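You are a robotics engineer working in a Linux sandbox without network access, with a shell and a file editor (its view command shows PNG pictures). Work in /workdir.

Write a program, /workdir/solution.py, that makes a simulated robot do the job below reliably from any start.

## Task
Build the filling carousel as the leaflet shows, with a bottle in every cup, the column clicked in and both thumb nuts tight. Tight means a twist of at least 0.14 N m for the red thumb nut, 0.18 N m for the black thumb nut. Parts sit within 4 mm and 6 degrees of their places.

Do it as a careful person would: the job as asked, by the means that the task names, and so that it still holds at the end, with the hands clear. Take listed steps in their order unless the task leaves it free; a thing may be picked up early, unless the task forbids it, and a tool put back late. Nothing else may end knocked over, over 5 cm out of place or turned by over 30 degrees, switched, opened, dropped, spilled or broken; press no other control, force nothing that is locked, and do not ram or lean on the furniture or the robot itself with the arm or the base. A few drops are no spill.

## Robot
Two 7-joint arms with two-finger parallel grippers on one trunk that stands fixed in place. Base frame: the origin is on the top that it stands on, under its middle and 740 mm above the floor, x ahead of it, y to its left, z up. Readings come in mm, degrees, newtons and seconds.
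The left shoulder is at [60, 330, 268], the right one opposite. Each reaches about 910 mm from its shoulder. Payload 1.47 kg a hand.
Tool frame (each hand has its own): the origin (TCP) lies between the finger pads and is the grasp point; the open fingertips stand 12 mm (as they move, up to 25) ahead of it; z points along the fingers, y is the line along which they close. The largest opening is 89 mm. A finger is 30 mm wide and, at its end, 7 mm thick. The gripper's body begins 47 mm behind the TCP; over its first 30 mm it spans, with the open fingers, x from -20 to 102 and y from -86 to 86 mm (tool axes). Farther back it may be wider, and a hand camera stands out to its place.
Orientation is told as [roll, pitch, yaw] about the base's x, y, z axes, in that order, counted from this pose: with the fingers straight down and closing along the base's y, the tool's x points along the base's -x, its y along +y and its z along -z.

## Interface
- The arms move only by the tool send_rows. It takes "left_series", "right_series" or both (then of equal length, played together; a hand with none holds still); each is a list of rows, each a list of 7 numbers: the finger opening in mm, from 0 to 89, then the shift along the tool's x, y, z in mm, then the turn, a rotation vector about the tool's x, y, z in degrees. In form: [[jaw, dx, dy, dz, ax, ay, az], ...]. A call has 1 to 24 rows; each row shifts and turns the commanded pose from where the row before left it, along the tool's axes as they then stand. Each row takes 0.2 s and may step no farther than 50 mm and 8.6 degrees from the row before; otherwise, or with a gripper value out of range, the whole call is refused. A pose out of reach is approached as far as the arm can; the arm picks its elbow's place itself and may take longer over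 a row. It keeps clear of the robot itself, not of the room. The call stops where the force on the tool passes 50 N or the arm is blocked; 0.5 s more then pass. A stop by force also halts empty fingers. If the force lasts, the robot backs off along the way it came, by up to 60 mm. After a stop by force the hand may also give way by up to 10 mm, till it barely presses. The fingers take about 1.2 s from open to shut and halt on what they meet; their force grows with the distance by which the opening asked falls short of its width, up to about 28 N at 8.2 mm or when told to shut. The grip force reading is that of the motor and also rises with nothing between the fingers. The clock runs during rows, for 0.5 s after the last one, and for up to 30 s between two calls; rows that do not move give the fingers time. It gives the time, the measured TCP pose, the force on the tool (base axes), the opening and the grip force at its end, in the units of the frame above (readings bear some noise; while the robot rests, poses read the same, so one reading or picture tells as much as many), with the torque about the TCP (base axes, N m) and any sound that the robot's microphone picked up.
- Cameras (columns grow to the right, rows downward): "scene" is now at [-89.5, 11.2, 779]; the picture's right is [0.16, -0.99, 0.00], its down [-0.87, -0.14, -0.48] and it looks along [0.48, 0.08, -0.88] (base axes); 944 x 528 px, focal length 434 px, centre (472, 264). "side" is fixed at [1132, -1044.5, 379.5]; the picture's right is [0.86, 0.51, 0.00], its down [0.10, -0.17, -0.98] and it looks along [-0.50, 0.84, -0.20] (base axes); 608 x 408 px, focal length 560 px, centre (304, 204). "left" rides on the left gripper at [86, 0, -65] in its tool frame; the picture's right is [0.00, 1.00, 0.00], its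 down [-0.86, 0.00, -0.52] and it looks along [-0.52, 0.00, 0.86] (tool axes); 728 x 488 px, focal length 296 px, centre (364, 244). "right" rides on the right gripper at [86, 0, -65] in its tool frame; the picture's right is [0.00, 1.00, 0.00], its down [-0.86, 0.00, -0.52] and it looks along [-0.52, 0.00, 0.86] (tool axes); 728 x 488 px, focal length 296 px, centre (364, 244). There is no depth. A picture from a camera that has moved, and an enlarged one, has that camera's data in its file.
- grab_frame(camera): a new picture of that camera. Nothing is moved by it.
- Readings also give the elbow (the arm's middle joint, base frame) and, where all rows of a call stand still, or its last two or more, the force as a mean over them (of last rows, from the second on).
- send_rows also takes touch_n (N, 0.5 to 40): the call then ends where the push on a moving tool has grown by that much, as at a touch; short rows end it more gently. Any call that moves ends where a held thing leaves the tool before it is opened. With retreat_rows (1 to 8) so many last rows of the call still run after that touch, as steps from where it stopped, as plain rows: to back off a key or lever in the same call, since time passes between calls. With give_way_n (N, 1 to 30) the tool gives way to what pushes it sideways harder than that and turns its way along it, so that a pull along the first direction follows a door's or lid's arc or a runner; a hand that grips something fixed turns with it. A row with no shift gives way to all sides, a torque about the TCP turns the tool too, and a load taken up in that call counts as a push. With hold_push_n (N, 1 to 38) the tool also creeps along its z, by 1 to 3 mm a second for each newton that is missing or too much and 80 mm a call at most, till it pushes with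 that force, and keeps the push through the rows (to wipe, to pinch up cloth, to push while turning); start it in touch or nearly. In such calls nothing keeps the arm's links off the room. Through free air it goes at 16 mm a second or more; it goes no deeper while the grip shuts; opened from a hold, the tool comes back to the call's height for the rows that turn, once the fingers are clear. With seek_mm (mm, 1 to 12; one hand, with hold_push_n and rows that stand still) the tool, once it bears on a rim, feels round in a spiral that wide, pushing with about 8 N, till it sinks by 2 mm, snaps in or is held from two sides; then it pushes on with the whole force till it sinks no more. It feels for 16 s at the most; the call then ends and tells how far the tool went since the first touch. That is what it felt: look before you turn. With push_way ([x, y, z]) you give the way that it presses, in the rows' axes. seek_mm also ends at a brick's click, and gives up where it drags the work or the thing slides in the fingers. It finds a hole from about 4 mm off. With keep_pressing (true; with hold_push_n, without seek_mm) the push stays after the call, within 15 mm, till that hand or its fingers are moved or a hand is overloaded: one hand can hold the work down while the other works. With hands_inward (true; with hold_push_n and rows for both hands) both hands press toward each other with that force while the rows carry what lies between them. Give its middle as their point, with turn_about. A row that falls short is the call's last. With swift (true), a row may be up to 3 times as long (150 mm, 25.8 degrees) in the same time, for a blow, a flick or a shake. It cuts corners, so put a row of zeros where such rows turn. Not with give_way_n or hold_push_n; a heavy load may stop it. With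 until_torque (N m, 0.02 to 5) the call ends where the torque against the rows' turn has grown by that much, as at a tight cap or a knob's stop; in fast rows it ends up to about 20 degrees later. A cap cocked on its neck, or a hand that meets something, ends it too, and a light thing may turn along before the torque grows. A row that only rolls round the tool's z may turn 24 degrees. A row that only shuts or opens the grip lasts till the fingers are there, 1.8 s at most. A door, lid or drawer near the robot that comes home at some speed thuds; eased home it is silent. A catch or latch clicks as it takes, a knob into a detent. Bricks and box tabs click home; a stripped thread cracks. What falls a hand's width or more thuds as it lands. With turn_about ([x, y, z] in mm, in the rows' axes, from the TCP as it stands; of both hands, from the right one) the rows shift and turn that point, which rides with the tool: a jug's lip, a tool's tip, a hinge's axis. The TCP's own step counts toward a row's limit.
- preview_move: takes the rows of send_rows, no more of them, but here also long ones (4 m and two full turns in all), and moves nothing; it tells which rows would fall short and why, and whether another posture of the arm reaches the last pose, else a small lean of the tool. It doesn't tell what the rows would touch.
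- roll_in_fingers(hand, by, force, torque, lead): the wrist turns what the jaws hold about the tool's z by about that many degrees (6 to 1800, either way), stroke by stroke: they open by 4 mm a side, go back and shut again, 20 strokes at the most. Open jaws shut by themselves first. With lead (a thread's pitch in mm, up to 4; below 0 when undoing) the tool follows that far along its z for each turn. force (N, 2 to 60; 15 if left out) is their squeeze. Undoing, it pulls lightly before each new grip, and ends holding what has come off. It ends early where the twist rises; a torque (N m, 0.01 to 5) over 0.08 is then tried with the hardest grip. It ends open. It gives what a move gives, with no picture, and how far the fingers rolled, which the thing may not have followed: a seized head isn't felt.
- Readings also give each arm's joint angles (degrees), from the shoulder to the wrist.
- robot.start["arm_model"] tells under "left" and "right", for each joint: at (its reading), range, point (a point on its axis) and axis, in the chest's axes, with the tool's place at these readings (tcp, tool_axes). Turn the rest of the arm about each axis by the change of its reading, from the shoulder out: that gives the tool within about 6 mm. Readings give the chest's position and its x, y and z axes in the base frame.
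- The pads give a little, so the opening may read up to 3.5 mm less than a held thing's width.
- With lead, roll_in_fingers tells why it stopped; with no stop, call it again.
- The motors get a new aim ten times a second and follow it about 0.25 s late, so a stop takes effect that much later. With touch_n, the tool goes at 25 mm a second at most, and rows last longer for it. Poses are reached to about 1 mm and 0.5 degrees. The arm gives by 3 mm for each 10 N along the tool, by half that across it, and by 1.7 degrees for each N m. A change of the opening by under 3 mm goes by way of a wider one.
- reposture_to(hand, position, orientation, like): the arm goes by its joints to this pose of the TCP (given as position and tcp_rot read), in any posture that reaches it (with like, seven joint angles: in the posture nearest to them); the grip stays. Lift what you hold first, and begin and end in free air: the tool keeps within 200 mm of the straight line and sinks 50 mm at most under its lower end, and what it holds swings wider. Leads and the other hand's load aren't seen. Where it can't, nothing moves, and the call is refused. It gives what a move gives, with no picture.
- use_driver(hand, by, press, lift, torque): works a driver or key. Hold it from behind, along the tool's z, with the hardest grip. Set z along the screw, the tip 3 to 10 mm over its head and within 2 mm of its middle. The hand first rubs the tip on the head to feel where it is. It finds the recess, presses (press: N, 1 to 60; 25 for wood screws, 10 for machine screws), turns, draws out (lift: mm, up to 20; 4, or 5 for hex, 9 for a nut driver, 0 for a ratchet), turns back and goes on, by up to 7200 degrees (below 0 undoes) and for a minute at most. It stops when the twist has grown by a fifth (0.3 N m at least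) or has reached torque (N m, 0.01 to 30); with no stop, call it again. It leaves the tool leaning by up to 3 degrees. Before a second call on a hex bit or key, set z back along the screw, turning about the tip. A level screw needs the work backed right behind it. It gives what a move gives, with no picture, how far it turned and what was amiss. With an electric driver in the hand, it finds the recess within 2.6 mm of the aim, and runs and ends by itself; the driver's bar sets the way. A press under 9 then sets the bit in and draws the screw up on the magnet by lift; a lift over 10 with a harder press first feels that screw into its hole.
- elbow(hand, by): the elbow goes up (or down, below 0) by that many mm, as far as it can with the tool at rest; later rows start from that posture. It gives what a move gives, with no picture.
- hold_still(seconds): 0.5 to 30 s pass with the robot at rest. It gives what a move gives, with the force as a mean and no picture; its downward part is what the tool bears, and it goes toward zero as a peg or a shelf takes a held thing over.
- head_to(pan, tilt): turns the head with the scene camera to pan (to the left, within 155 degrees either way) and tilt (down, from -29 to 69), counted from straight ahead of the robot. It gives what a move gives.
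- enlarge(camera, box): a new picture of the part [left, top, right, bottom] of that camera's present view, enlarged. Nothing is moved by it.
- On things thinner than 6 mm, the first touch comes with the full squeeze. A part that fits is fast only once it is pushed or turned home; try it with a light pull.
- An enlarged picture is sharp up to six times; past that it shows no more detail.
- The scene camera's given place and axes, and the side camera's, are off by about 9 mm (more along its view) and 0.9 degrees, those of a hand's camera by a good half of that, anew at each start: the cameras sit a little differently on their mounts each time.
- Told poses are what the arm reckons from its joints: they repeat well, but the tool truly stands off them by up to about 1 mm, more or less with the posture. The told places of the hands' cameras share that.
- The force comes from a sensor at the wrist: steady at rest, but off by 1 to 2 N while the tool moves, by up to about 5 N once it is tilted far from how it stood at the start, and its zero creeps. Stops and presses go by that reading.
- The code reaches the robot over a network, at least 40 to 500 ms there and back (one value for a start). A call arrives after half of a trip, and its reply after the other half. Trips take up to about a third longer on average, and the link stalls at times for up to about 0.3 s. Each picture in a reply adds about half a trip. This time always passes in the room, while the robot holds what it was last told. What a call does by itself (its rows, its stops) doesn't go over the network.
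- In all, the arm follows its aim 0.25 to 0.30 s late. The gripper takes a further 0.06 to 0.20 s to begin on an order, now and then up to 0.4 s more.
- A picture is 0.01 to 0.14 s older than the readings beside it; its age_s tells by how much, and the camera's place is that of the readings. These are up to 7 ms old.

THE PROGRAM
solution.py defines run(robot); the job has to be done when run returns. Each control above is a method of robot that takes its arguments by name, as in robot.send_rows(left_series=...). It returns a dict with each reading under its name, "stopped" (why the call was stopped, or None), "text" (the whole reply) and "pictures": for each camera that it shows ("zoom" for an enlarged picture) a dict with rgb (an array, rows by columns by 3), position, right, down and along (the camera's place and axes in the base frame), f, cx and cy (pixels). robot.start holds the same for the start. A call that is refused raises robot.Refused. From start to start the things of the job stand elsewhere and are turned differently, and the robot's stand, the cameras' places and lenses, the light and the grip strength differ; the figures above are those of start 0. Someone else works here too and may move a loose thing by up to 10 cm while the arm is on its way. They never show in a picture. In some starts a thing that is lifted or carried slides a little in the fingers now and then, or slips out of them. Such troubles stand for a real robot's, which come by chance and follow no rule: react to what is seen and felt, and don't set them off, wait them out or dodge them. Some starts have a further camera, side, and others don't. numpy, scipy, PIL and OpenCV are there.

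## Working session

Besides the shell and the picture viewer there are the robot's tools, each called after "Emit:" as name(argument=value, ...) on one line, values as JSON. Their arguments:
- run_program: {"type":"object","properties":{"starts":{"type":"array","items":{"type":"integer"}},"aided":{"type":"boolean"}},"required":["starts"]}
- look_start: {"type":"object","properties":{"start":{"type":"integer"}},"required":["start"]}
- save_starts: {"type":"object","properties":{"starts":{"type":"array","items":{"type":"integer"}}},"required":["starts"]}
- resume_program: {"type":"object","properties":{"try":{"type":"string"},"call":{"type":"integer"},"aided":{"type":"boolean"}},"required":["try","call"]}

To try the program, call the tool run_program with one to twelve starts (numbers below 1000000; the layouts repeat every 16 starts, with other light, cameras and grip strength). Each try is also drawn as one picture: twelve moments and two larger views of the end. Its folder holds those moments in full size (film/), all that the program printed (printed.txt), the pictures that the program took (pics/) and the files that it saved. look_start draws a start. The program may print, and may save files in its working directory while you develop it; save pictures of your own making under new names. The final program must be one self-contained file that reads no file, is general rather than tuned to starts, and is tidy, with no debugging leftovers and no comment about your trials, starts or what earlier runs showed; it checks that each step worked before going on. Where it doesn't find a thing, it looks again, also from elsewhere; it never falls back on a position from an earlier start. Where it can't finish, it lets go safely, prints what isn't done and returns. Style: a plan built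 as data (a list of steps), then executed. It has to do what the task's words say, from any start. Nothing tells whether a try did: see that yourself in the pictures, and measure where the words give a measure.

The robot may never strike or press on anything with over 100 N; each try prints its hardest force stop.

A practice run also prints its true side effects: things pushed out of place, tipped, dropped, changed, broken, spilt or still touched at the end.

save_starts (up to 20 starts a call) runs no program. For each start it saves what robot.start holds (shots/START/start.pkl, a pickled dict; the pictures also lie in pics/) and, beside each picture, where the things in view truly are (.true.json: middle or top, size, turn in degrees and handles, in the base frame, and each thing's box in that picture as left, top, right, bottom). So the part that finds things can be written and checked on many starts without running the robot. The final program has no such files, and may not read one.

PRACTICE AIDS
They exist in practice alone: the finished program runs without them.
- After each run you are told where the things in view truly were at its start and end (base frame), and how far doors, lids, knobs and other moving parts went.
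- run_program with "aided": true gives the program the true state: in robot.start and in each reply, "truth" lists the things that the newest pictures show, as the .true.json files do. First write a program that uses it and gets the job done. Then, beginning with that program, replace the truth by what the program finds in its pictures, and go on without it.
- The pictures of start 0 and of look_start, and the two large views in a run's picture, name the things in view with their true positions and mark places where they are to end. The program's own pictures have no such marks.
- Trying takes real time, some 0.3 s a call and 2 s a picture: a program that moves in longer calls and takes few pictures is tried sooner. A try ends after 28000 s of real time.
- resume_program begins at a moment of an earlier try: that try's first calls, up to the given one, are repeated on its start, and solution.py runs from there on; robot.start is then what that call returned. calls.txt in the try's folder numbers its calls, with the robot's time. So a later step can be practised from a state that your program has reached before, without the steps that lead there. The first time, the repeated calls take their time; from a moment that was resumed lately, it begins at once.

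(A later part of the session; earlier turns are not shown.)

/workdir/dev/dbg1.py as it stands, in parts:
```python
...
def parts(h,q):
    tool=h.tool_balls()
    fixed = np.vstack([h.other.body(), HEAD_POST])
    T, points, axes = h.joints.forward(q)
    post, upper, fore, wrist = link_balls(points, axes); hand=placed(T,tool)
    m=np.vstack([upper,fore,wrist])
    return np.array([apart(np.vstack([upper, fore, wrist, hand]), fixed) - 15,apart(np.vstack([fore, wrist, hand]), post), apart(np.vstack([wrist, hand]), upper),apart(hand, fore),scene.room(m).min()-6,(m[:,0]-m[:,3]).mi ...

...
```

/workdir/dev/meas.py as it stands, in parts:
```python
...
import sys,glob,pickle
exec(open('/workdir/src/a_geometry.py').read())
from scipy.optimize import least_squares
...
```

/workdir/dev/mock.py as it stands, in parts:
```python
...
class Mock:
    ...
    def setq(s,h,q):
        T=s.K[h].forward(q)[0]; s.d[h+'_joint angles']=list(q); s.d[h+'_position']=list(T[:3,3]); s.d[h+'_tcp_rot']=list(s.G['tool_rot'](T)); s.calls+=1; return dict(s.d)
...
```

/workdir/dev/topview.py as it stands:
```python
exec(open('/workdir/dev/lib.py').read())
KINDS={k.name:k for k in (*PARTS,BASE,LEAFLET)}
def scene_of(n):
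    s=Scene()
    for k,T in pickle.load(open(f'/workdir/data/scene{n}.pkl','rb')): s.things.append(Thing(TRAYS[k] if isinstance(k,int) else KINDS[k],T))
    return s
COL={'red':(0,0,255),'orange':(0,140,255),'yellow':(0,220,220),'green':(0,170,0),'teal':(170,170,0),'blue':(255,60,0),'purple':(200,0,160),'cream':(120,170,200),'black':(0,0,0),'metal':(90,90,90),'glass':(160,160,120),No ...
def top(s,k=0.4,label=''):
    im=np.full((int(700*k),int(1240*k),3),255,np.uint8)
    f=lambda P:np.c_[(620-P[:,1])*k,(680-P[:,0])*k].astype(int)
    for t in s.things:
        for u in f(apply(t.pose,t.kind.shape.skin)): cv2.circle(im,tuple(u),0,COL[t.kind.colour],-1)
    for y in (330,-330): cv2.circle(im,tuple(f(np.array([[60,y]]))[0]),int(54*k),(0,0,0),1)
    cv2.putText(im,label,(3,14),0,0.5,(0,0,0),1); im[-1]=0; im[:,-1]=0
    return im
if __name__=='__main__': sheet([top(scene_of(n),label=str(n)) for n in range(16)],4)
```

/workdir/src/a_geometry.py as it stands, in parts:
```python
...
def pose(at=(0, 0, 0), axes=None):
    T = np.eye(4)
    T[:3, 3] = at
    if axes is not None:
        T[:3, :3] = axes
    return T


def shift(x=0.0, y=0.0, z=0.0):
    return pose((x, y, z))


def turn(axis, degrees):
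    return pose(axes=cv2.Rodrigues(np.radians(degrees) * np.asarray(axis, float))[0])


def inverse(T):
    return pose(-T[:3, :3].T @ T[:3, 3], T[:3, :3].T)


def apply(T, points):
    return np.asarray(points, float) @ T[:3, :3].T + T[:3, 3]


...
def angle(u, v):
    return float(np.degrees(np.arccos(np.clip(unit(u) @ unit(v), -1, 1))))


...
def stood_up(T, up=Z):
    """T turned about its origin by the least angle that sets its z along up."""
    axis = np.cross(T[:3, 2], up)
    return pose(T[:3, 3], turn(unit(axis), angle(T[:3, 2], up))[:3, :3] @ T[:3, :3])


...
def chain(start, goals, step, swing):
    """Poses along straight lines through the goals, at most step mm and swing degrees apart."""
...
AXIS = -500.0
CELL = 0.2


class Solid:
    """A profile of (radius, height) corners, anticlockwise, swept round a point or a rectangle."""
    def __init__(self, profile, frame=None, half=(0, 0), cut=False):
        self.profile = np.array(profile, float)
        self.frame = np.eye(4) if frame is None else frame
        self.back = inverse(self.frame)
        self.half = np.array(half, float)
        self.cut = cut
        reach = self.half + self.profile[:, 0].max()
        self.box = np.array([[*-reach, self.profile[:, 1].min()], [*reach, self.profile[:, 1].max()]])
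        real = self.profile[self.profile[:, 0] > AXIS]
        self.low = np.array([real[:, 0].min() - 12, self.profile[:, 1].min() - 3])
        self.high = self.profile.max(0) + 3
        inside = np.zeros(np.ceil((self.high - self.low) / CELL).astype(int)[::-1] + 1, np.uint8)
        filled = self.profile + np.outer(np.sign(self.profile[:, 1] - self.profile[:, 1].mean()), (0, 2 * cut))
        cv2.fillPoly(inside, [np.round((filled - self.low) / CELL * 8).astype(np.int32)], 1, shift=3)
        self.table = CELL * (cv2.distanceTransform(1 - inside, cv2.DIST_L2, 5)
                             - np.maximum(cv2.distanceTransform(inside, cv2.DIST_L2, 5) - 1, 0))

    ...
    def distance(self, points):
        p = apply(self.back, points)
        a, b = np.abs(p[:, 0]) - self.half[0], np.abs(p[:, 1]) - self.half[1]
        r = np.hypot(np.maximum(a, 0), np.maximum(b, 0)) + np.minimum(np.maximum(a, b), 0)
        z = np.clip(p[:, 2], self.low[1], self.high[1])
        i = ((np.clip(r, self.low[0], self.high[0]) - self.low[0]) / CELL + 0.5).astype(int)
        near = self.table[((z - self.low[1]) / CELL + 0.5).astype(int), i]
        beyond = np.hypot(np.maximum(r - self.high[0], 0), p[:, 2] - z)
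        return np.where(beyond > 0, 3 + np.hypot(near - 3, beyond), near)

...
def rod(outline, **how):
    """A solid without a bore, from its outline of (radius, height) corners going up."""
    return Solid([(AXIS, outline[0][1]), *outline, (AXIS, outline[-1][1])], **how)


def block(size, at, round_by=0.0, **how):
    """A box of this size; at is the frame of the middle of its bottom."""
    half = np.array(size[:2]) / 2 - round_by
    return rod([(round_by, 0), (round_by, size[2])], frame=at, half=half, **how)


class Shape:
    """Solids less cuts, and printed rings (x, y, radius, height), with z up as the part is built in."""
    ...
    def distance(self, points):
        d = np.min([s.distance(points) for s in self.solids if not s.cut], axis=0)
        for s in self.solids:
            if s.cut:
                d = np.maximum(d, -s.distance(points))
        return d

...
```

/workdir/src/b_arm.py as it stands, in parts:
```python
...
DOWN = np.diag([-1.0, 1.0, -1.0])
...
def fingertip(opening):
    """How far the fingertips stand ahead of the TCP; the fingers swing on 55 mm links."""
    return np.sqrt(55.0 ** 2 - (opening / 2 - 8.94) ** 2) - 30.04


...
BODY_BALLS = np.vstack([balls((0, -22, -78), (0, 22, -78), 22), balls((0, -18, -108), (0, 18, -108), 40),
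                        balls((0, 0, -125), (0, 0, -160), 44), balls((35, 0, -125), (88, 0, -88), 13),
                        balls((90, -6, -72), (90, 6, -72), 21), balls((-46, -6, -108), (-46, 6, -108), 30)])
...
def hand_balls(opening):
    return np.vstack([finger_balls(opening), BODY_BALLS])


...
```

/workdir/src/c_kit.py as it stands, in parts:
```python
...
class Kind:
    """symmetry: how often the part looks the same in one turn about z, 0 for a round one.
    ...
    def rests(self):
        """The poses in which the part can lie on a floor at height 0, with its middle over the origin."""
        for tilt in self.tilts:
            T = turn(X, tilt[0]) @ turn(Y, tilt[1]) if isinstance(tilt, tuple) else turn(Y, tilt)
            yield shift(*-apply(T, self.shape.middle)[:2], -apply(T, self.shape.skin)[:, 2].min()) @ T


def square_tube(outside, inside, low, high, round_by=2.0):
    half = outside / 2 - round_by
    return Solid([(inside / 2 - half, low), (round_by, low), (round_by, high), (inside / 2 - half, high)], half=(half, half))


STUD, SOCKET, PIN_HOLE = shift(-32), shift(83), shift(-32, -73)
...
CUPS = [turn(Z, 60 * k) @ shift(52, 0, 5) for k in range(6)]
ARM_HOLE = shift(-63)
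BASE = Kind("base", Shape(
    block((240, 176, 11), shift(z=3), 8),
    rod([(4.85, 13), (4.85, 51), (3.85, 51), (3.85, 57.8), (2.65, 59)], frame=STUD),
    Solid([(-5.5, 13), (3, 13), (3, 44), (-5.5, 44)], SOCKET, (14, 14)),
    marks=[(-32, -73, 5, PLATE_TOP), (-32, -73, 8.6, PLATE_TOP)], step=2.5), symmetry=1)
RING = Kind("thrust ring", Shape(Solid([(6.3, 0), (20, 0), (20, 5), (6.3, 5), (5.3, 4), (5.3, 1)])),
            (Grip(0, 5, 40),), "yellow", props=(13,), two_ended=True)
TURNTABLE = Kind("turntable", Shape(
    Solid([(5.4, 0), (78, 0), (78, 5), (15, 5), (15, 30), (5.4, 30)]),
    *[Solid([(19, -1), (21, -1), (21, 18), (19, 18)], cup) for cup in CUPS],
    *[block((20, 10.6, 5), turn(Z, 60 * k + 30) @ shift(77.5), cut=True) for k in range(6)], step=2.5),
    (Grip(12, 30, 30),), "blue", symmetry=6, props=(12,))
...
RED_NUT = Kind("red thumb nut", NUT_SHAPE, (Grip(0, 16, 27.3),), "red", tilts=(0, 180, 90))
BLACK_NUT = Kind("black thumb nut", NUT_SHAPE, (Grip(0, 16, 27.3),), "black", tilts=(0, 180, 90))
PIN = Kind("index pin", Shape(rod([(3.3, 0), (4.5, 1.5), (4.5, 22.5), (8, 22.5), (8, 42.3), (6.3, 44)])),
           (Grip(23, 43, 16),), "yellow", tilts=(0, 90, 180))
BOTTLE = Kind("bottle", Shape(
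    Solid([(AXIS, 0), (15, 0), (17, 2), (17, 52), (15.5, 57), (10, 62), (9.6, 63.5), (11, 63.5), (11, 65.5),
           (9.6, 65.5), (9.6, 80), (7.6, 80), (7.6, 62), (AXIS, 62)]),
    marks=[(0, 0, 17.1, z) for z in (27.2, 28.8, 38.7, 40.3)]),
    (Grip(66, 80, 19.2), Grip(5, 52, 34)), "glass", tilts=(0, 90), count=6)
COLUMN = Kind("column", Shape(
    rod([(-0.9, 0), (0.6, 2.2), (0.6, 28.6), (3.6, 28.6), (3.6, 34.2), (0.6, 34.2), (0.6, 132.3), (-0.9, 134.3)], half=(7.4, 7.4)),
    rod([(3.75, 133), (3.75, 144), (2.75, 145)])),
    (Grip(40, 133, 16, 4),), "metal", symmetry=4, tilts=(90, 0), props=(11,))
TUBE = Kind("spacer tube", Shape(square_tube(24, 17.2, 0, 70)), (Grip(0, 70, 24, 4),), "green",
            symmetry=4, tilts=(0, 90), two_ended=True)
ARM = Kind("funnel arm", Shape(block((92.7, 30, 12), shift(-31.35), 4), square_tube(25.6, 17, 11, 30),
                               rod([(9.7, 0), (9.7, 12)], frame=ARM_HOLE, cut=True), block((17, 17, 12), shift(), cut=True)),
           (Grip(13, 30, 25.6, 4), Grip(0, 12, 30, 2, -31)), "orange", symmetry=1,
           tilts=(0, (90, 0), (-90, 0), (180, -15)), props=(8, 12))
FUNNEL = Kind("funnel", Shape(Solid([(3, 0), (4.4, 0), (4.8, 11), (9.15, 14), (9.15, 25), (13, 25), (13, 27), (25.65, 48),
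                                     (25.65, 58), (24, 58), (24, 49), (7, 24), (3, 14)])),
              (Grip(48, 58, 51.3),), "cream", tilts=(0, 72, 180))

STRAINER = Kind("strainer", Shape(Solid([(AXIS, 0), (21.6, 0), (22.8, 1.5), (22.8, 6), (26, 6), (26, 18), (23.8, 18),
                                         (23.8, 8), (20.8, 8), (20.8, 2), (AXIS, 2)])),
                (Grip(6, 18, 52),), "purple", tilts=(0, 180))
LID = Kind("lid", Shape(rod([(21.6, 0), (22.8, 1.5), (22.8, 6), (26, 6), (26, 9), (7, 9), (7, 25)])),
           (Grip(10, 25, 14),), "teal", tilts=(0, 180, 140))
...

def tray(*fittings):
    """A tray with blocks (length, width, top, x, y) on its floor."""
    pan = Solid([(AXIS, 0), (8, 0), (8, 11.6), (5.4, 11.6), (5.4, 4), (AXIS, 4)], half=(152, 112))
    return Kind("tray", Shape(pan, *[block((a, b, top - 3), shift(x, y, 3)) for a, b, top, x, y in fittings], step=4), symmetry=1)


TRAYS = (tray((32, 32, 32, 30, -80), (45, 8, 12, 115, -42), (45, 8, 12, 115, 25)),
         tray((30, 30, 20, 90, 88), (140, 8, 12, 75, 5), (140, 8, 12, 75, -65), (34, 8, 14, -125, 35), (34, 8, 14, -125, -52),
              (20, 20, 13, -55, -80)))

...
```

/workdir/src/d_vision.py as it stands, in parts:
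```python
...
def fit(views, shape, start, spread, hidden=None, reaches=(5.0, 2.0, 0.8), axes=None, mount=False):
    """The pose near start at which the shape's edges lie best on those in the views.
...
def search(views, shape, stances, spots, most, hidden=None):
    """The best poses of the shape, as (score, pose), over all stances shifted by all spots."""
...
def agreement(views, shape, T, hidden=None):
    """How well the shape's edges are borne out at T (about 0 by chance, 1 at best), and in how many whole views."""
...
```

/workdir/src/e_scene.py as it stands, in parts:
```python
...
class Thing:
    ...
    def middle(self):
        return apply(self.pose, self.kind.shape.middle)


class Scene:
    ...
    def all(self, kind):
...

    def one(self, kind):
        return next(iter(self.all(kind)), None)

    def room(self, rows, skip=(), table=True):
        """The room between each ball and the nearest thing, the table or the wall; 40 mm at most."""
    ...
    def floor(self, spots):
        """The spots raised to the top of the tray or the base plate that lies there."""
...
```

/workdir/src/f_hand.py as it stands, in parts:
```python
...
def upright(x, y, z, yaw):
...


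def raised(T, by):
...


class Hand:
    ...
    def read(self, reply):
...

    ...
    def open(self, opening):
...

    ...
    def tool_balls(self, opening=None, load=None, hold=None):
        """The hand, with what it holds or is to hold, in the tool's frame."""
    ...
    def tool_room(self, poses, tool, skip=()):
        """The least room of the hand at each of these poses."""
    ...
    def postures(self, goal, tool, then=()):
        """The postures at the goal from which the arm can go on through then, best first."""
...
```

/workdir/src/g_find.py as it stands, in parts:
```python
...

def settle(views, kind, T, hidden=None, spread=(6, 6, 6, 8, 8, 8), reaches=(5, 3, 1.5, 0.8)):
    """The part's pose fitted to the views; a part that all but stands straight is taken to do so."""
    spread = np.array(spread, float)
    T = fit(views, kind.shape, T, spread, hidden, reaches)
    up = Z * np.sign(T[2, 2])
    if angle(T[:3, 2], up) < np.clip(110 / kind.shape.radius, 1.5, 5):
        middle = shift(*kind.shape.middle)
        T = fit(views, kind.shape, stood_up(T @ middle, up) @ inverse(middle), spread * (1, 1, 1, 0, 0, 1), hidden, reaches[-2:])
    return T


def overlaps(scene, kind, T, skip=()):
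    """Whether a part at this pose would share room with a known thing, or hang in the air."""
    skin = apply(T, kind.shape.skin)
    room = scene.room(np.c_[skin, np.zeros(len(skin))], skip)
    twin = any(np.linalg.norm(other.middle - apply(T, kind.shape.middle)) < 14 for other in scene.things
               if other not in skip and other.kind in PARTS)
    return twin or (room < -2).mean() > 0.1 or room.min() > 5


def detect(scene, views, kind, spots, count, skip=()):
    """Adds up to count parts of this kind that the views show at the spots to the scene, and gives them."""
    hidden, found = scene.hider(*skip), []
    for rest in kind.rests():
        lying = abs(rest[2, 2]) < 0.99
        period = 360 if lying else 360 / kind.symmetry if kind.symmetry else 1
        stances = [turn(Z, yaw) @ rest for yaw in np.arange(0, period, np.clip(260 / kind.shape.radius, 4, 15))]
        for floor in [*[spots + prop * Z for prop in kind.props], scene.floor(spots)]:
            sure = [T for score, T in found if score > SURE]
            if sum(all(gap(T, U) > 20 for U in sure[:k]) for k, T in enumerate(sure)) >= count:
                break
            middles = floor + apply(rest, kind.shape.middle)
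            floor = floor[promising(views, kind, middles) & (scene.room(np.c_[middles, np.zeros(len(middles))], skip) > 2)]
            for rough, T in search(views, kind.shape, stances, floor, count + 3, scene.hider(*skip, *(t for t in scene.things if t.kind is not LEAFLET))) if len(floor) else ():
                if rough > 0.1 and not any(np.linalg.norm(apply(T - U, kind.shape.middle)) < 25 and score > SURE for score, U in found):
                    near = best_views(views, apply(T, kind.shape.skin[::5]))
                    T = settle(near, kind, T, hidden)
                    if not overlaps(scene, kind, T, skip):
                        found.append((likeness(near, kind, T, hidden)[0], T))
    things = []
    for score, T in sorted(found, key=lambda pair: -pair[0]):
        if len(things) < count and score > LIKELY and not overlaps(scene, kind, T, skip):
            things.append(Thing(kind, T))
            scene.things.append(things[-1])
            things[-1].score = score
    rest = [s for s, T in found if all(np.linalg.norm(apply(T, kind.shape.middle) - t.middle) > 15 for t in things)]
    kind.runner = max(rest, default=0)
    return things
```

View /workdir/v/a.png

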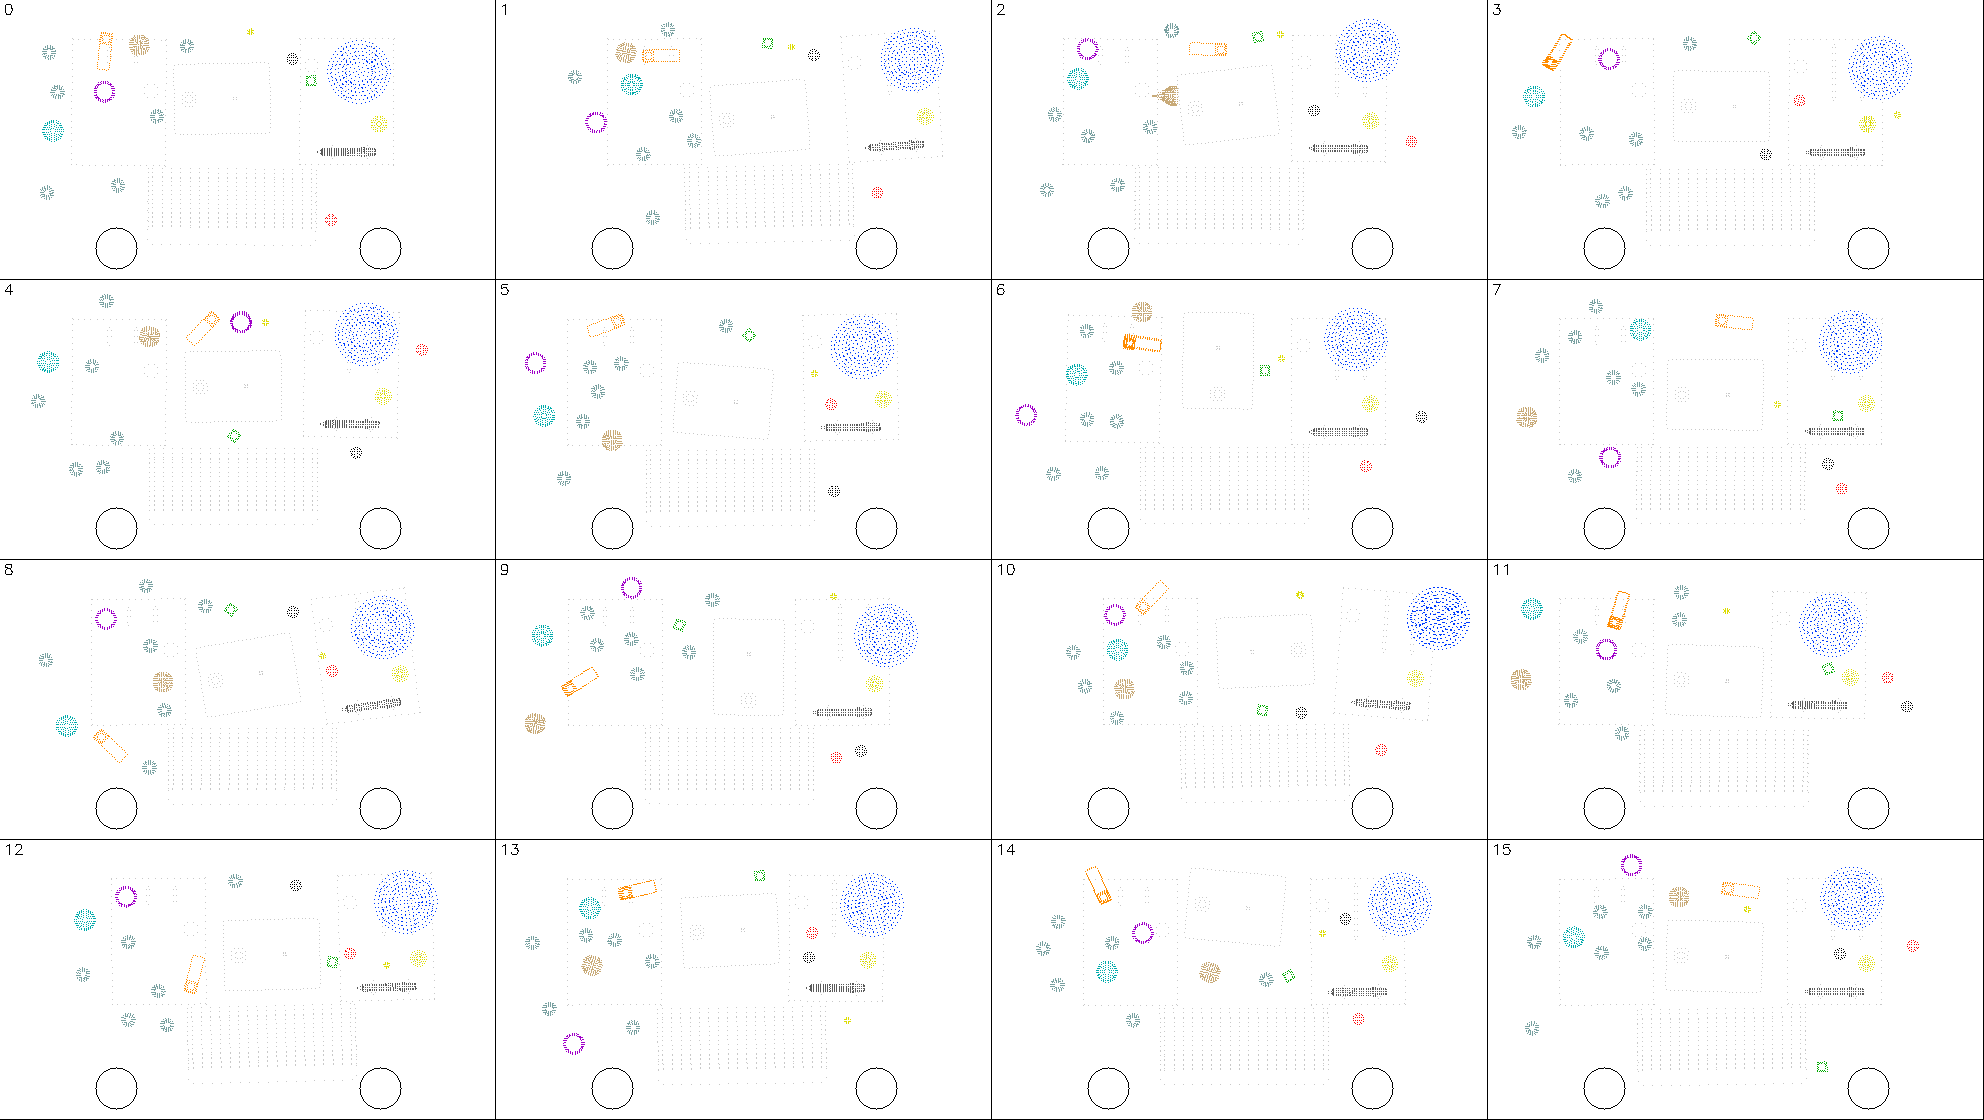

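```bash
cd /workdir && python3 - <<'E'
import re
p='src/c_kit.py'; s=open(p).read()
s=s.replace('''            yield shift(*-apply(T, self.shape.middle)[:2], -apply(T, self.shape.skin)[:, 2].min()) @ T
''','''            yield shift(*-apply(T, self.shape.middle)[:2], -apply(T, self.shape.skin)[:, 2].min()) @ T

    def turns(self):
        """The turns that leave the part as it is."""
        spins = [turn(Z, yaw) for yaw in np.arange(0, 360, 360 / (self.symmetry or 24))]
        over = shift(z=2 * self.shape.middle[2]) @ turn(X, 180)
        return spins + [over @ T for T in spins if self.two_ended]
''')
s=s.replace('''def tray(*fittings):
    """A tray with blocks (length, width, top, x, y) on its floor."""
    pan = Solid([(AXIS, 0), (8, 0), (8, 11.6), (5.4, 11.6), (5.4, 4), (AXIS, 4)], half=(152, 112))
    return Kind("tray", Shape(pan, *[block((a, b, top - 3), shift(x, y, 3)) for a, b, top, x, y in fittings], step=4), symmetry=1)


TRAYS = (tray((32, 32, 32, 30, -80), (45, 8, 12, 115, -42), (45, 8, 12, 115, 25)),
         tray((30, 30, 20, 90, 88), (140, 8, 12, 75, 5), (140, 8, 12, 75, -65), (34, 8, 14, -125, 35), (34, 8, 14, -125, -52),
''','''def tray(bore, *fittings):
    """A tray with blocks (length, width, top, x, y) on its floor; the first has a bore of this radius."""
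    pan = Solid([(AXIS, 0), (8, 0), (8, 11.6), (5.4, 11.6), (5.4, 4), (AXIS, 4)], half=(152, 112))
    blocks = [block((a, b, top - 3), shift(x, y, 3)) for a, b, top, x, y in fittings]
    hole = rod([(bore, 6), (bore, fittings[0][2])], frame=shift(*fittings[0][3:]), cut=True)
    return Kind("tray", Shape(pan, *blocks, hole, step=4), symmetry=1)


TRAYS = (tray(10, (32, 32, 32, 30, -80), (45, 8, 12, 115, -42), (45, 8, 12, 115, 25)),
         tray(5, (30, 30, 20, 90, 88), (140, 8, 12, 75, 5), (140, 8, 12, 75, -65), (34, 8, 14, -125, 35), (34, 8, 14, -125, -52),
''')
s=s.replace('''"cream", tilts=(0, 72, 180))''','''"cream", tilts=(0, 72, 180), props=(7,))''')
open(p,'w').write(s)

p='src/g_find.py'; s=open(p).read()
a=s.index('def settle('); b=s.index('def overlaps(')
s=s[:a]+'''def settle(scene, views, kind, T, hidden=None, spread=(6, 6, 6, 8, 8, 8), reaches=(5, 3, 1.5, 0.8)):
    """The part's pose fitted to the views; a part that may well stand straight on a floor is taken to do so."""
    shape, spread = kind.shape, np.array(spread, float)
    T = fit(views, shape, T, spread, hidden, reaches)
    up = Z * np.sign(T[2, 2])
    if angle(T[:3, 2], up) > np.clip(400 / shape.radius, 2, 14):
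        return T
    straight = stood_up(T @ shift(*shape.middle), up) @ shift(*-shape.middle)
    lowest = apply(straight, shape.skin)[:, 2].min()
    floors = np.array([scene.floor(apply(T, shape.middle)[None])[0, 2], *kind.props])
    sink = (lowest - floors)[np.abs(lowest - floors).argmin()]
    free = agreement(views, shape, T, hidden)[0]
    for start, upward in ([(raised(straight, -sink), 0.05)] if abs(sink) < 5 else []) + [(straight, 1)]:
        U = fit(views, shape, start, spread * (1, 1, upward, 0, 0, 1), hidden, reaches[-3:])
        if agreement(views, shape, U, hidden)[0] > free - 0.07:
            return U
    return T


'''+s[b:]
s=s.replace("T = settle(near, kind, T, hidden)","T = settle(scene, near, kind, T, hidden)")
s=s.replace("(scene.room(np.c_[middles, np.zeros(len(middles))], skip) > 2)","(scene.room(np.c_[middles, np.zeros(len(middles))], skip) > 1)")
open(p,'w').write(s)
E
rm -f /tmp/err; export OMP_NUM_THREADS=1; (python3 dev/v4.py 3 4 6 > /tmp/o1 & python3 dev/v4.py 12 2 10 > /tmp/o2; wait); cat /tmp/o1 /tmp/o2
```

```text
3: trays [0.81, 0.78, 0.67] 4s | turn 0.78/e3 (r0.32) | funn 0.80/t18 (r0.00) | spac 0.77 (r0.07) | stra 0.84 (r0.00) | lid 0.88 (r0.00) | red  0.87@[429, -159, 12] (r0.00) | thru 0.88 (r0.00) | inde 0.81/e3 (r0.20) | funn 0.79 (r0.00) | colu 0.60/t91 (r0.00) | blac 0.88@[294, -74, 8] (r0.45) | bott 0.69 0.66 0.64 0.64 0.60 0.57/e3 (r0.30,4s)
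4: trays [0.72, 0.74, 0.57] 3s | turn 0.68 (r0.27) | funn 0.78/e3 (r0.35) | spac 0.58/e6@[290, 34, 30] (r0.19) | stra 0.79 (r0.00) | lid 0.67 (r0.00) | red  0.72@[506, -435, 8] (r0.00) | thru 0.76 (r0.00) | inde 0.54 (r0.21,3s) | funn 0.67 (r0.15) | colu 0.51/e3/t91 (r0.33) | blac 0.71@[248, -271, 8] (r0.00) | bott 0.61 0.57 0.56/e3 0.51 0.48 0.47 (r0.30,21s)
6: trays [0.84, 0.8, 0.61] 3s | turn 0.86 (r0.31) | funn 0.85/t19 (r0.29) | spac 0.85 (r0.04) | stra 0.85 (r0.00) | lid 0.82 (r0.00) | red  0.90@[214, -315, 8] (r0.00) | thru 0.94 (r0.00) | inde 0.83 (r0.24) | funn 0.76 (r0.22) | colu 0.63/t91 (r0.00) | blac 0.74@[338, -454, 8] (r0.00) | bott 0.74 0.71 0.69 0.67 0.65 0.63 (r0.22,3s)
12: trays [0.81, 0.81, 0.65] 4s | turn 0.84 (r0.27) | funn 0.74/e4 (r0.40) | spac 0.79 (r0.17) | stra 0.86 (r0.00) | lid 0.86 (r0.00) | red  0.88@[397, -255, 12] (r0.00) | thru 0.91 (r0.00) | inde 0.78 (r0.38) | funn 0.75 (r0.05) | colu 0.68/t91 (r0.00) | blac 0.89@[566, -119, 8] (r0.52) | bott 0.70 0.69 0.67 0.64 0.63/e3 0.62 (r0.16,3s)
2: trays [0.69, 0.81, 0.67] 3s | turn 0.89 (r0.32) | funn 0.85 (r0.26) | spac 0.93 (r0.00) | stra 0.84 (r0.00) | lid 0.84 (r0.00) | red  0.94@[326, -429, 8] (r0.00) | thru 0.94 (r0.00) | inde 0.82 (r0.16) | funn 0.71/t78 (r0.22,12s) | colu 0.62/e3/t89 (r0.00) | blac 0.90@[404, -186, 12] (r0.50) | bott 0.70 0.70 0.69 0.66 0.65 0.63 (r0.34,3s)
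10: trays [0.77, 0.75, 0.73] 3s | turn 0.83/e3/t9 (r0.27) | funn 0.77 (r0.38) | spac 0.76 (r0.10) | stra 0.88 (r0.00) | lid 0.87 (r0.00) | red  0.90@[205, -353, 9] (r0.00) | thru 0.92 (r0.00) | inde 0.67 (r0.28) | funn 0.76 (r0.05) | colu 0.64/t91 (r0.00) | blac 0.75@[297, -151, 8] (r0.38) | bott 0.72 0.72 0.70 0.69 0.66 0.60 (r0.06,3s)
```

```bash
cd /workdir && cat > src/h_grasp.py <<'E'


# ---------------------------------------------------------------- choosing a grasp

PAD_HALF, PAD_LENGTH = 13.0, 32.0
STEEPEST = 68.0
PLAY = 3.5


@dataclass(eq=False)
class Family:
    """Tool poses in a part's frame that differ only by a shift, each with a cost for how poorly it holds."""
    grip: Grip
    tools: np.ndarray
    costs: np.ndarray


@dataclass(eq=False)
class Grasp:
    """tool is in the part's frame; start and end are the part's poses before and after."""
    grip: Grip
    tool: np.ndarray
    start: np.ndarray
    end: np.ndarray
    cost: float
    posture: np.ndarray = None


def placed_all(poses, rows):
    points = np.einsum("nij,kj->nki", poses[:, :3, :3], rows[:, :3]) + poses[:, None, :3, 3]
    return np.c_[points.reshape(-1, 3), np.tile(rows[:, 3], len(poses))]


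@lru_cache(maxsize=None)
def family(kind, grip, azimuth, lean):
    """The ways to lay the pads on a grip from this direction without meeting the rest of the part."""
    length, tip = grip.high - grip.low, fingertip(grip.width)
    frame = shift(grip.x) @ turn(Z, azimuth)
    facing = turn(Y, lean) @ pose(axes=DOWN) @ shift(z=-tip)
    heights = np.arange(grip.low - 12.5, grip.high + 13, 1.5 if length < 30 else 5)
    tools = np.array([frame @ shift(x, 0, z) @ facing for x in np.arange(-20, 21, 4) for z in heights])
    backs = np.linalg.inv(tools)
    line = placed_all(backs, np.c_[apply(frame, np.outer(np.linspace(grip.low, grip.high, 41), Z)), np.zeros(41)]).reshape(len(tools), 41, 4)
    held = (np.abs(line[..., 0]) < PAD_HALF) & (line[..., 2] < tip) & (line[..., 2] > tip - PAD_LENGTH)
    overlap, full = held.mean(1) * length, min(length, 22)
    centre = (line * held[..., None]).sum(1) / (held.sum(1)[:, None] + 1e-9)
    weight = np.linalg.norm(np.cross(backs[:, :3] @ np.r_[kind.shape.middle, 1] - centre[:, :3], backs[:, :3, 2]), axis=1)
    costs = (6 * np.maximum(1 - overlap / full, 0) + 0.1 * np.abs(centre[:, 0]) + 0.03 * weight + 0.03 * (tip - centre[:, 2])
             + 0.03 * np.abs(np.sin(np.radians(lean))) * np.linalg.norm(backs[:, :3] @ np.r_[kind.shape.middle, 1] - centre[:, :3], axis=1)
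             + 2 * kind.grips.index(grip))
    keep = np.flatnonzero(overlap >= 0.45 * full)
    rows = placed_all(tools[keep], np.vstack([hand_balls(round(grip.width + 2 * k)) for k in (2, PLAY + 1)]))
    room = (kind.shape.distance(rows[:, :3]) - rows[:, 3]).reshape(len(keep), -1).min(1) if len(keep) else np.zeros(0)
    costs[keep] += 2 * np.maximum(1.5 - room, 0)
    keep = keep[room > 0.5]
    return Family(grip, tools[keep], costs[keep])


def directions(kind):
    for grip in kind.grips:
        period = 360 / (kind.symmetry or 360)
        for azimuth in np.arange(0, period, 360 / (grip.sides or 24)):
            for lean in range(-180, 180, 15):
                yield grip, float(azimuth), lean


def slant_cost(parts, tool):
    """For each pose of the part, a cost for how far from straight down the tool then points."""
    slant = np.degrees(np.arccos(np.clip(-(parts @ tool)[:, 2, 2], -1, 1)))
    return np.where(slant < STEEPEST, (slant / 20) ** 1.5, np.inf)


def crowding(scene, thing, parts, group, slants):
    """For each pose of the part and each tool pose, a cost for how little room the hand has."""
    rows = np.vstack([hand_balls(round(group.grip.width + 2 * k))[::step] for k, step in ((0, 3), (PLAY, 1))])
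    rows[:, 3] += np.where(rows[:, 3] > 8, 3, 0)
    costs = np.full((len(parts), len(group.tools)), np.inf)
    for k in np.flatnonzero(np.isfinite(slants)):
        tools = parts[k] @ group.tools
        coarse = scene.room(placed_all(tools, BODY_BALLS), [thing]).reshape(len(tools), -1).min(1)
        some = np.flatnonzero(coarse > 3)
        if len(some):
            room = scene.room(placed_all(tools[some], rows), [thing]).reshape(len(some), -1).min(1)
            costs[k, some] = np.where(room > 0.6, slants[k] + 2.5 / np.maximum(room, 0.6) + 10 / coarse[some], np.inf)
    return costs


def backed(T, by):
    return T @ shift(z=-by)


def stand_off(thing, T):
    """How far the tool has to go back from T for the fingertips to be well clear of the part."""
    return float(fingertip(20) - apply(inverse(T) @ thing.pose, thing.kind.shape.skin)[:, 2].min().clip(-20, 20) + 14)


def fetch_poses(thing, T):
    """From where the hand looks, from where it closes in, where it grips, and where it lifts the part to."""
    back = stand_off(thing, T)
    return [backed(T, back + 45), backed(T, back), T, raised(T, 40)]


def choose_grasp(hand, thing, ends, rise, upright=False):
    """The best grasp with which this hand can take the thing and lower it by rise into one of the ends, or None."""
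    kind, scene = thing.kind, hand.scene
    starts, ends = np.array([thing.pose @ T for T in kind.turns()]), np.array(ends)
    ranked = []
    for grip, azimuth, lean in directions(kind):
        tool = turn(Z, azimuth) @ turn(Y, lean) @ pose(axes=DOWN)
        slants = slant_cost(starts, tool), slant_cost(ends, tool)
        least = slants[0].min() + slants[1].min() + 2 * kind.grips.index(grip)
        if np.isfinite(least) and not (upright and lean):
            ranked.append((least, (grip, azimuth, lean), slants))
    best = None
    for least, direction, slants in sorted(ranked, key=lambda entry: entry[0]):
        if best and least + 3 >= best.cost:
            break
        group = family(kind, *direction)
        if len(group.tools):
            best = best_of_family(hand, thing, group, starts, ends, slants, rise, best)
    return best


def best_of_family(hand, thing, group, starts, ends, slants, rise, best):
    tool = hand.tool_balls(group.grip.width + 2 * PLAY)

    def turning(parts):
        facing = (parts @ group.tools[0])[:, :3, 0]
        return 0.3 * (1 - facing @ hand.at[:3, 0])[:, None]

    def posture(poses):
        if hand.tool_room(chain(poses[0], poses[1:], 8, 8), tool, [thing]).min() < 0.5:
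            return None
        return next(hand.postures(poses[0], tool, poses[1:]), None)

    takes = crowding(hand.scene, thing, starts, group, slants[0]) + turning(starts)
    if not np.isfinite(takes).any():
        return best
    leaves = crowding(hand.scene, thing, ends, group, slants[1]) + turning(ends)
    while True:
        total = group.costs + takes.min(0) + leaves.min(0)
        k = total.argmin()
        if total[k] >= (best.cost if best else np.inf):
            return best
        i, j = takes[:, k].argmin(), leaves[:, k].argmin()
        q = posture(fetch_poses(thing, starts[i] @ group.tools[k]))
        T = ends[j] @ group.tools[k]
        if q is None:
            takes[i] = np.inf
        elif posture([raised(T, rise + 25), T, backed(T, 60)]) is None:
            leaves[j] = np.inf
        else:
            return Grasp(group.grip, inverse(thing.pose) @ starts[i] @ group.tools[k], thing.pose,
                         ends[j] @ inverse(starts[i]) @ thing.pose, total[k], q)
E
cat > dev/g1.py <<'E'
exec(open('/workdir/dev/topview.py').read().split("if __name__")[0])
sys.path.insert(0,'/workdir/dev'); from mock import Mock
SEATS=[(RING,STUD@shift(z=16),45),(TURNTABLE,STUD@shift(z=19),42),(RED_NUT,STUD@shift(z=50),12),(PIN,PIN_HOLE@shift(z=1.5),25),*[(BOTTLE,STUD@shift(z=19)@c,20) for c in CUPS],
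 (COLUMN,SOCKET@shift(z=15.4),30),(TUBE,SOCKET@shift(z=49.5),112),(ARM,SOCKET@shift(z=119.5),42),(BLACK_NUT,SOCKET@shift(z=150),12),(FUNNEL,SOCKET@ARM_HOLE@shift(z=106.5),26),(STRAINER,SOCKET@ARM_HOLE@shift(z=158.5),8),(LID,SOCKET@ARM_HOLE@shift(z=170.5),8)]
for n in map(int,sys.argv[1:]):
    sc=scene_of(n); r=Mock(globals(),n); H=[Hand(r,s,sc) for s in('left','right')]; H[0].other,H[1].other=H[1],H[0]
    for h in H:
        g=upright(400,470*h.sign,300,90*h.sign); q=min(h.joints.postures(g),key=lambda q:abs(q[2])); h.read(r.setq(h.side,q)); h.aim=h.at
    B=sc.one(BASE).pose; out=[]
    for k,S,rise in SEATS:
        ts=[t for t in sc.all(k) if not t.built]
        if not ts: out.append(k.name+' missing'); continue
        t=max(ts,key=lambda t:t.middle[0]); t0=time.time(); ends=[B@S@T for T in k.turns() if T[2,2]>0]; g=None
        for h in sorted(H,key=lambda h:-h.sign*t.middle[1]):
            g=choose_grasp(h,t,ends,rise,k in(RED_NUT,BLACK_NUT))
            if g: break
        if g:
            tip=apply(g.tool,fingertip(g.grip.width)*Z)
            out.append(f"{k.name[:5]} {h.side[0]} c{g.cost:.1f} w{g.grip.width:.0f} l{angle((t.pose@g.tool)[:3,2],-Z):.0f} tip{np.hypot(*tip[:2]):.0f},{tip[2]:.1f}"+(f" {time.time()-t0:.0f}s" if time.time()-t0>2 else ''))
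        else: out.append(f"{k.name} NONE {t.middle.round()} {time.time()-t0:.0f}s")
        t.pose=B@S; t.built=True
    print(n,' | '.join(out),flush=True)
E
export OMP_NUM_THREADS=1; (python3 dev/g1.py 0 > /tmp/o1 2>&1 & python3 dev/g1.py 3 > /tmp/o2 2>&1; wait); cat /tmp/o1 /tmp/o2
```

```text
0 thrus r c2.6 w40 l0 tip0,-0.5 | turnt r c3.0 w30 l0 tip0,17.5 | red thumb nut NONE [ 130. -208.    9.] 2s | index r c4.1 w16 l0 tip12,25.5 | bottl l c1.3 w19 l0 tip0,67.0 | bottl l c1.4 w19 l0 tip0,67.0 | bottl l c1.3 w19 l0 tip0,67.0 | bottl l c1.4 w19 l0 tip0,67.0 | bottl l c3.4 w19 l15 tip0,67.0 | bottl l c3.5 w19 l15 tip0,67.0 2s | colum r c14.4 w16 l31 tip4,127.5 | space r c6.9 w24 l0 tip12,57.5 | funne l c3.5 w26 l0 tip0,14.0 | black r c4.1 w27 l0 tip4,4.0 | funne l c0.8 w51 l0 tip0,47.5 | strai l c3.1 w52 l0 tip0,7.0 | lid l c1.9 w14 l0 tip0,11.0
3 thrus r c2.6 w40 l0 tip0,-0.5 | turnt r c3.0 w30 l0 tip0,17.5 | red t r c3.5 w27 l0 tip0,4.0 | index r c4.1 w16 l0 tip12,25.5 | bottl l c1.3 w19 l0 tip0,67.0 | bottl l c1.4 w19 l0 tip0,67.0 | bottl l c1.3 w19 l0 tip0,67.0 | bottl l c1.4 w19 l0 tip0,67.0 | bottl l c3.7 w19 l15 tip0,67.0 | bottl l c3.3 w19 l15 tip0,67.0 | colum r c14.7 w16 l31 tip4,127.5 | space r c6.8 w24 l15 tip8,37.5 | funne l c4.3 w26 l18 tip0,14.0 | black r c4.0 w27 l0 tip0,2.5 | funne l c0.9 w51 l0 tip0,47.5 | strai l c3.0 w52 l0 tip0,7.0 | lid l c1.9 w14 l0 tip0,11.0
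```

```bash
cd /workdir && cat > /tmp/d.py <<'E'
exec(open('/workdir/dev/g1.py').read().split("for n in map")[0])
n=3
sc=scene_of(n); r=Mock(globals(),n); H=[Hand(r,s,sc) for s in('left','right')]; H[0].other,H[1].other=H[1],H[0]
for h in H:
    g=upright(400,470*h.sign,300,90*h.sign); q=min(h.joints.postures(g),key=lambda q:abs(q[2])); h.read(r.setq(h.side,q)); h.aim=h.at
B=sc.one(BASE).pose
for k,S,rise in SEATS[:10]:
    t=[t for t in sc.all(k) if not t.built][0]; t.pose=B@S; t.built=True
t=sc.one(COLUMN); ends=np.array([B@SEATS[10][1]@T for T in COLUMN.turns()]); starts=np.array([t.pose@T for T in COLUMN.turns()])
print(t.pose)
for lean in(45,-45,60):
    g=family(COLUMN,COLUMN.grips[0],0.0,lean); sl=slant_cost(starts,g.tools[0]),slant_cost(ends,g.tools[0]); print(lean,sl)
    a=crowding(sc,t,starts,g,sl[0]); b=crowding(sc,t,ends,g,sl[1]); tot=g.costs+a.min(0)+b.min(0)
    for k in np.argsort(tot)[:5]: print(apply(g.tools[k],24.9*Z),g.costs[k],a[:,k].min(),b[:,k])
E
OMP_NUM_THREADS=1 python3 /tmp/d.py
```

```text
[[   0.02   -1.     -0.    299.39]
 [  -0.02   -0.      1.   -320.08]
 [  -1.     -0.02   -0.02   22.81]
 [   0.      0.      0.      1.  ]]
45 (array([ inf,  inf, 3.48,  inf]), array([3.38, 3.37, 3.37, 3.38]))
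[ -3.96   0.   127.54] 6.1771617156558785 inf [3.69 3.69 3.69 3.69]
-45 (array([3.48,  inf,  inf,  inf]), array([3.37, 3.38, 3.38, 3.37]))
[  3.96   0.   127.54] 6.1771617156558785 4.809023756846752 [3.83 3.69 3.69 3.69]
60 (array([ inf,  inf, 1.92,  inf]), array([5.2, 5.2, 5.2, 5.2]))
[ -3.95   0.   127.53] 5.997296073145131 2.981437115755928 [5.51 5.51 5.54 5.51]
[  0.05   0.   122.53] 6.755646173908558 2.680867274635223 [5.51 5.52 5.6  5.52]
```

```bash
cd /workdir && cat > /tmp/d.py <<'E'
exec(open('/workdir/dev/lib.py').read())
T=shift(4,0,80)@turn(Y,-45)@pose(axes=DOWN)@shift(z=-24.9)
rows=hand_balls(20); d=COLUMN.shape.distance(apply(T,rows[:,:3]))-rows[:,3]
for k in np.argsort(d)[:4]: print(rows[k],apply(T,rows[k,:3]),d[k])
print(COLUMN.shape.distance(np.array([[0,y,80.] for y in range(6,24,2)])))
E
OMP_NUM_THREADS=1 python3 /tmp/d.py
```

```text
[-8.   17.   10.95  7.  ] [-0.21 17.   95.52] 0.24264068711928477
[-4.   17.   10.95  7.  ] [-3.04 17.   92.69] 0.24264068711928477
[ 0.   17.   10.95  7.  ] [-5.86 17.   89.86] 0.24264068711928477
[-8.   17.    3.95  7.  ] [ -5.16  17.   100.47] 0.24264068711928477
[-2.    0.    2.    4.    6.    6.61  8.    9.71 11.54]
```

```bash
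cd /workdir && python3 - <<'E'
p='src/a_geometry.py'; s=open(p).read()
s=s.replace("CELL = 0.2\n","CELL, MARGIN = 0.2, 12.0\n")
s=s.replace("""        self.low = np.array([real[:, 0].min() - 12, self.profile[:, 1].min() - 3])
        self.high = self.profile.max(0) + 3
""","""        self.low, self.high = real.min(0) - MARGIN, real.max(0) + MARGIN
""")
s=s.replace("3 + np.hypot(near - 3, beyond)","MARGIN + np.hypot(near - MARGIN, beyond)")
open(p,'w').write(s)
E
export OMP_NUM_THREADS=1; (python3 dev/v4.py 0 1 5 7 8 > /tmp/o1 & python3 dev/v4.py 9 11 13 14 15 > /tmp/o2; wait);  (python3 dev/g1.py 0 1 2 3 4 5 6 7 > /tmp/o1 2>&1 & python3 dev/g1.py 8 9 10 11 12 13 14 15 > /tmp/o2 2>&1; wait); cat /tmp/o1 /tmp/o2 | head -1;  cat /tmp/o1 /tmp/o2 | python3 -c "
import sys,re
for l in sys.stdin:
    n,r=l.split(' ',1); print(n,[p.strip() for p in r.split('|') if 'NONE' in p or 'missing' in p or float(re.search(' c([0-9.]+)',p)[1])>6 or re.search('[0-9]s',p)])"
```

```text
0 thrus r c2.6 w40 l0 tip0,-0.5 | turnt r c3.0 w30 l0 tip0,16.0 | red thumb nut NONE [ 130. -207.    8.] 2s | index r c4.1 w16 l0 tip12,25.5 | bottl l c1.3 w19 l0 tip0,67.0 | bottl l c1.4 w19 l0 tip0,67.0 | bottl l c1.3 w19 l0 tip0,67.0 | bottl l c1.4 w19 l0 tip0,67.0 | bottl l c3.4 w19 l15 tip0,67.0 | bottl l c3.5 w19 l15 tip0,67.0 2s | colum r c9.7 w16 l46 tip4,62.5 | space r c4.0 w24 l0 tip12,47.5 | funne l c3.1 w26 l0 tip0,14.0 | black r c4.1 w27 l0 tip4,4.0 | funne l c0.8 w51 l0 tip0,47.5 | strai l c3.0 w52 l0 tip0,7.0 | lid l c1.8 w14 l0 tip0,11.0
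0 ['red thumb nut NONE [ 130. -207.    8.] 2s', 'bottl l c3.5 w19 l15 tip0,67.0 2s', 'colum r c9.7 w16 l46 tip4,62.5']
1 ['red thumb nut NONE [ 198. -334.    8.] 3s', 'colum r c9.5 w16 l46 tip4,62.5']
2 ['bottl l c3.2 w19 l15 tip0,67.0 2s', 'colum r c9.3 w16 l44 tip4,62.5', 'funnel NONE [440. 189.  21.] 1s']
3 ['colum r c9.7 w16 l46 tip4,62.5']
4 ['bottl l c3.4 w19 l15 tip0,67.0 2s', 'colum r c9.8 w16 l46 tip4,62.5', 'black l c3.5 w27 l0 tip0,4.0 3s']
5 ['bottl l c3.6 w19 l15 tip0,67.0 2s', 'colum r c9.4 w16 l44 tip4,62.5', 'black thumb nut NONE [ 152. -225.    8.] 2s']
6 ['red t l c3.3 w27 l0 tip0,2.5 3s', 'bottl l c3.3 w19 l15 tip0,67.0 2s', 'colum r c9.9 w16 l46 tip4,62.5']
7 ['red thumb nut NONE [ 158. -264.    8.] 4s', 'index r c4.2 w16 l0 tip12,25.5 2s', 'colum r c9.9 w16 l44 tip4,82.5', 'black l c3.9 w27 l0 tip0,4.0 3s', 'strai l c5.3 w52 l15 tip0,8.5 4s']
8 ['bottl l c6.7 w19 l30 tip4,70.0 4s', 'colum r c10.4 w16 l31 tip4,117.5']
9 ['red thumb nut NONE [ 186. -231.    8.] 2s', 'colum r c9.6 w16 l46 tip4,62.5', 'black thumb nut NONE [ 202. -292.    8.] 4s']
10 ['red thumb nut NONE [ 205. -353.    9.] 3s', 'colum r c9.9 w16 l46 tip4,62.5']
11 ['colum r c9.7 w16 l45 tip4,62.5']
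12 ['colum r c10.0 w16 l46 tip4,62.5']
13 ['index r c6.1 w16 l15 tip8,24.0 4s', 'colum r c10.0 w16 l46 tip4,62.5', 'black r c3.5 w27 l0 tip0,4.0 2s', 'strai l c8.3 w52 l30 tip4,11.5 7s']
14 ['red t l c3.7 w27 l0 tip0,2.5 3s', 'colum r c9.3 w16 l31 tip4,67.5']
15 ['bottl l c3.2 w19 l15 tip0,67.0 3s', 'colum r c9.7 w16 l45 tip4,62.5', 'spacer tube NONE [ 111. -215.   35.] 4s']
```

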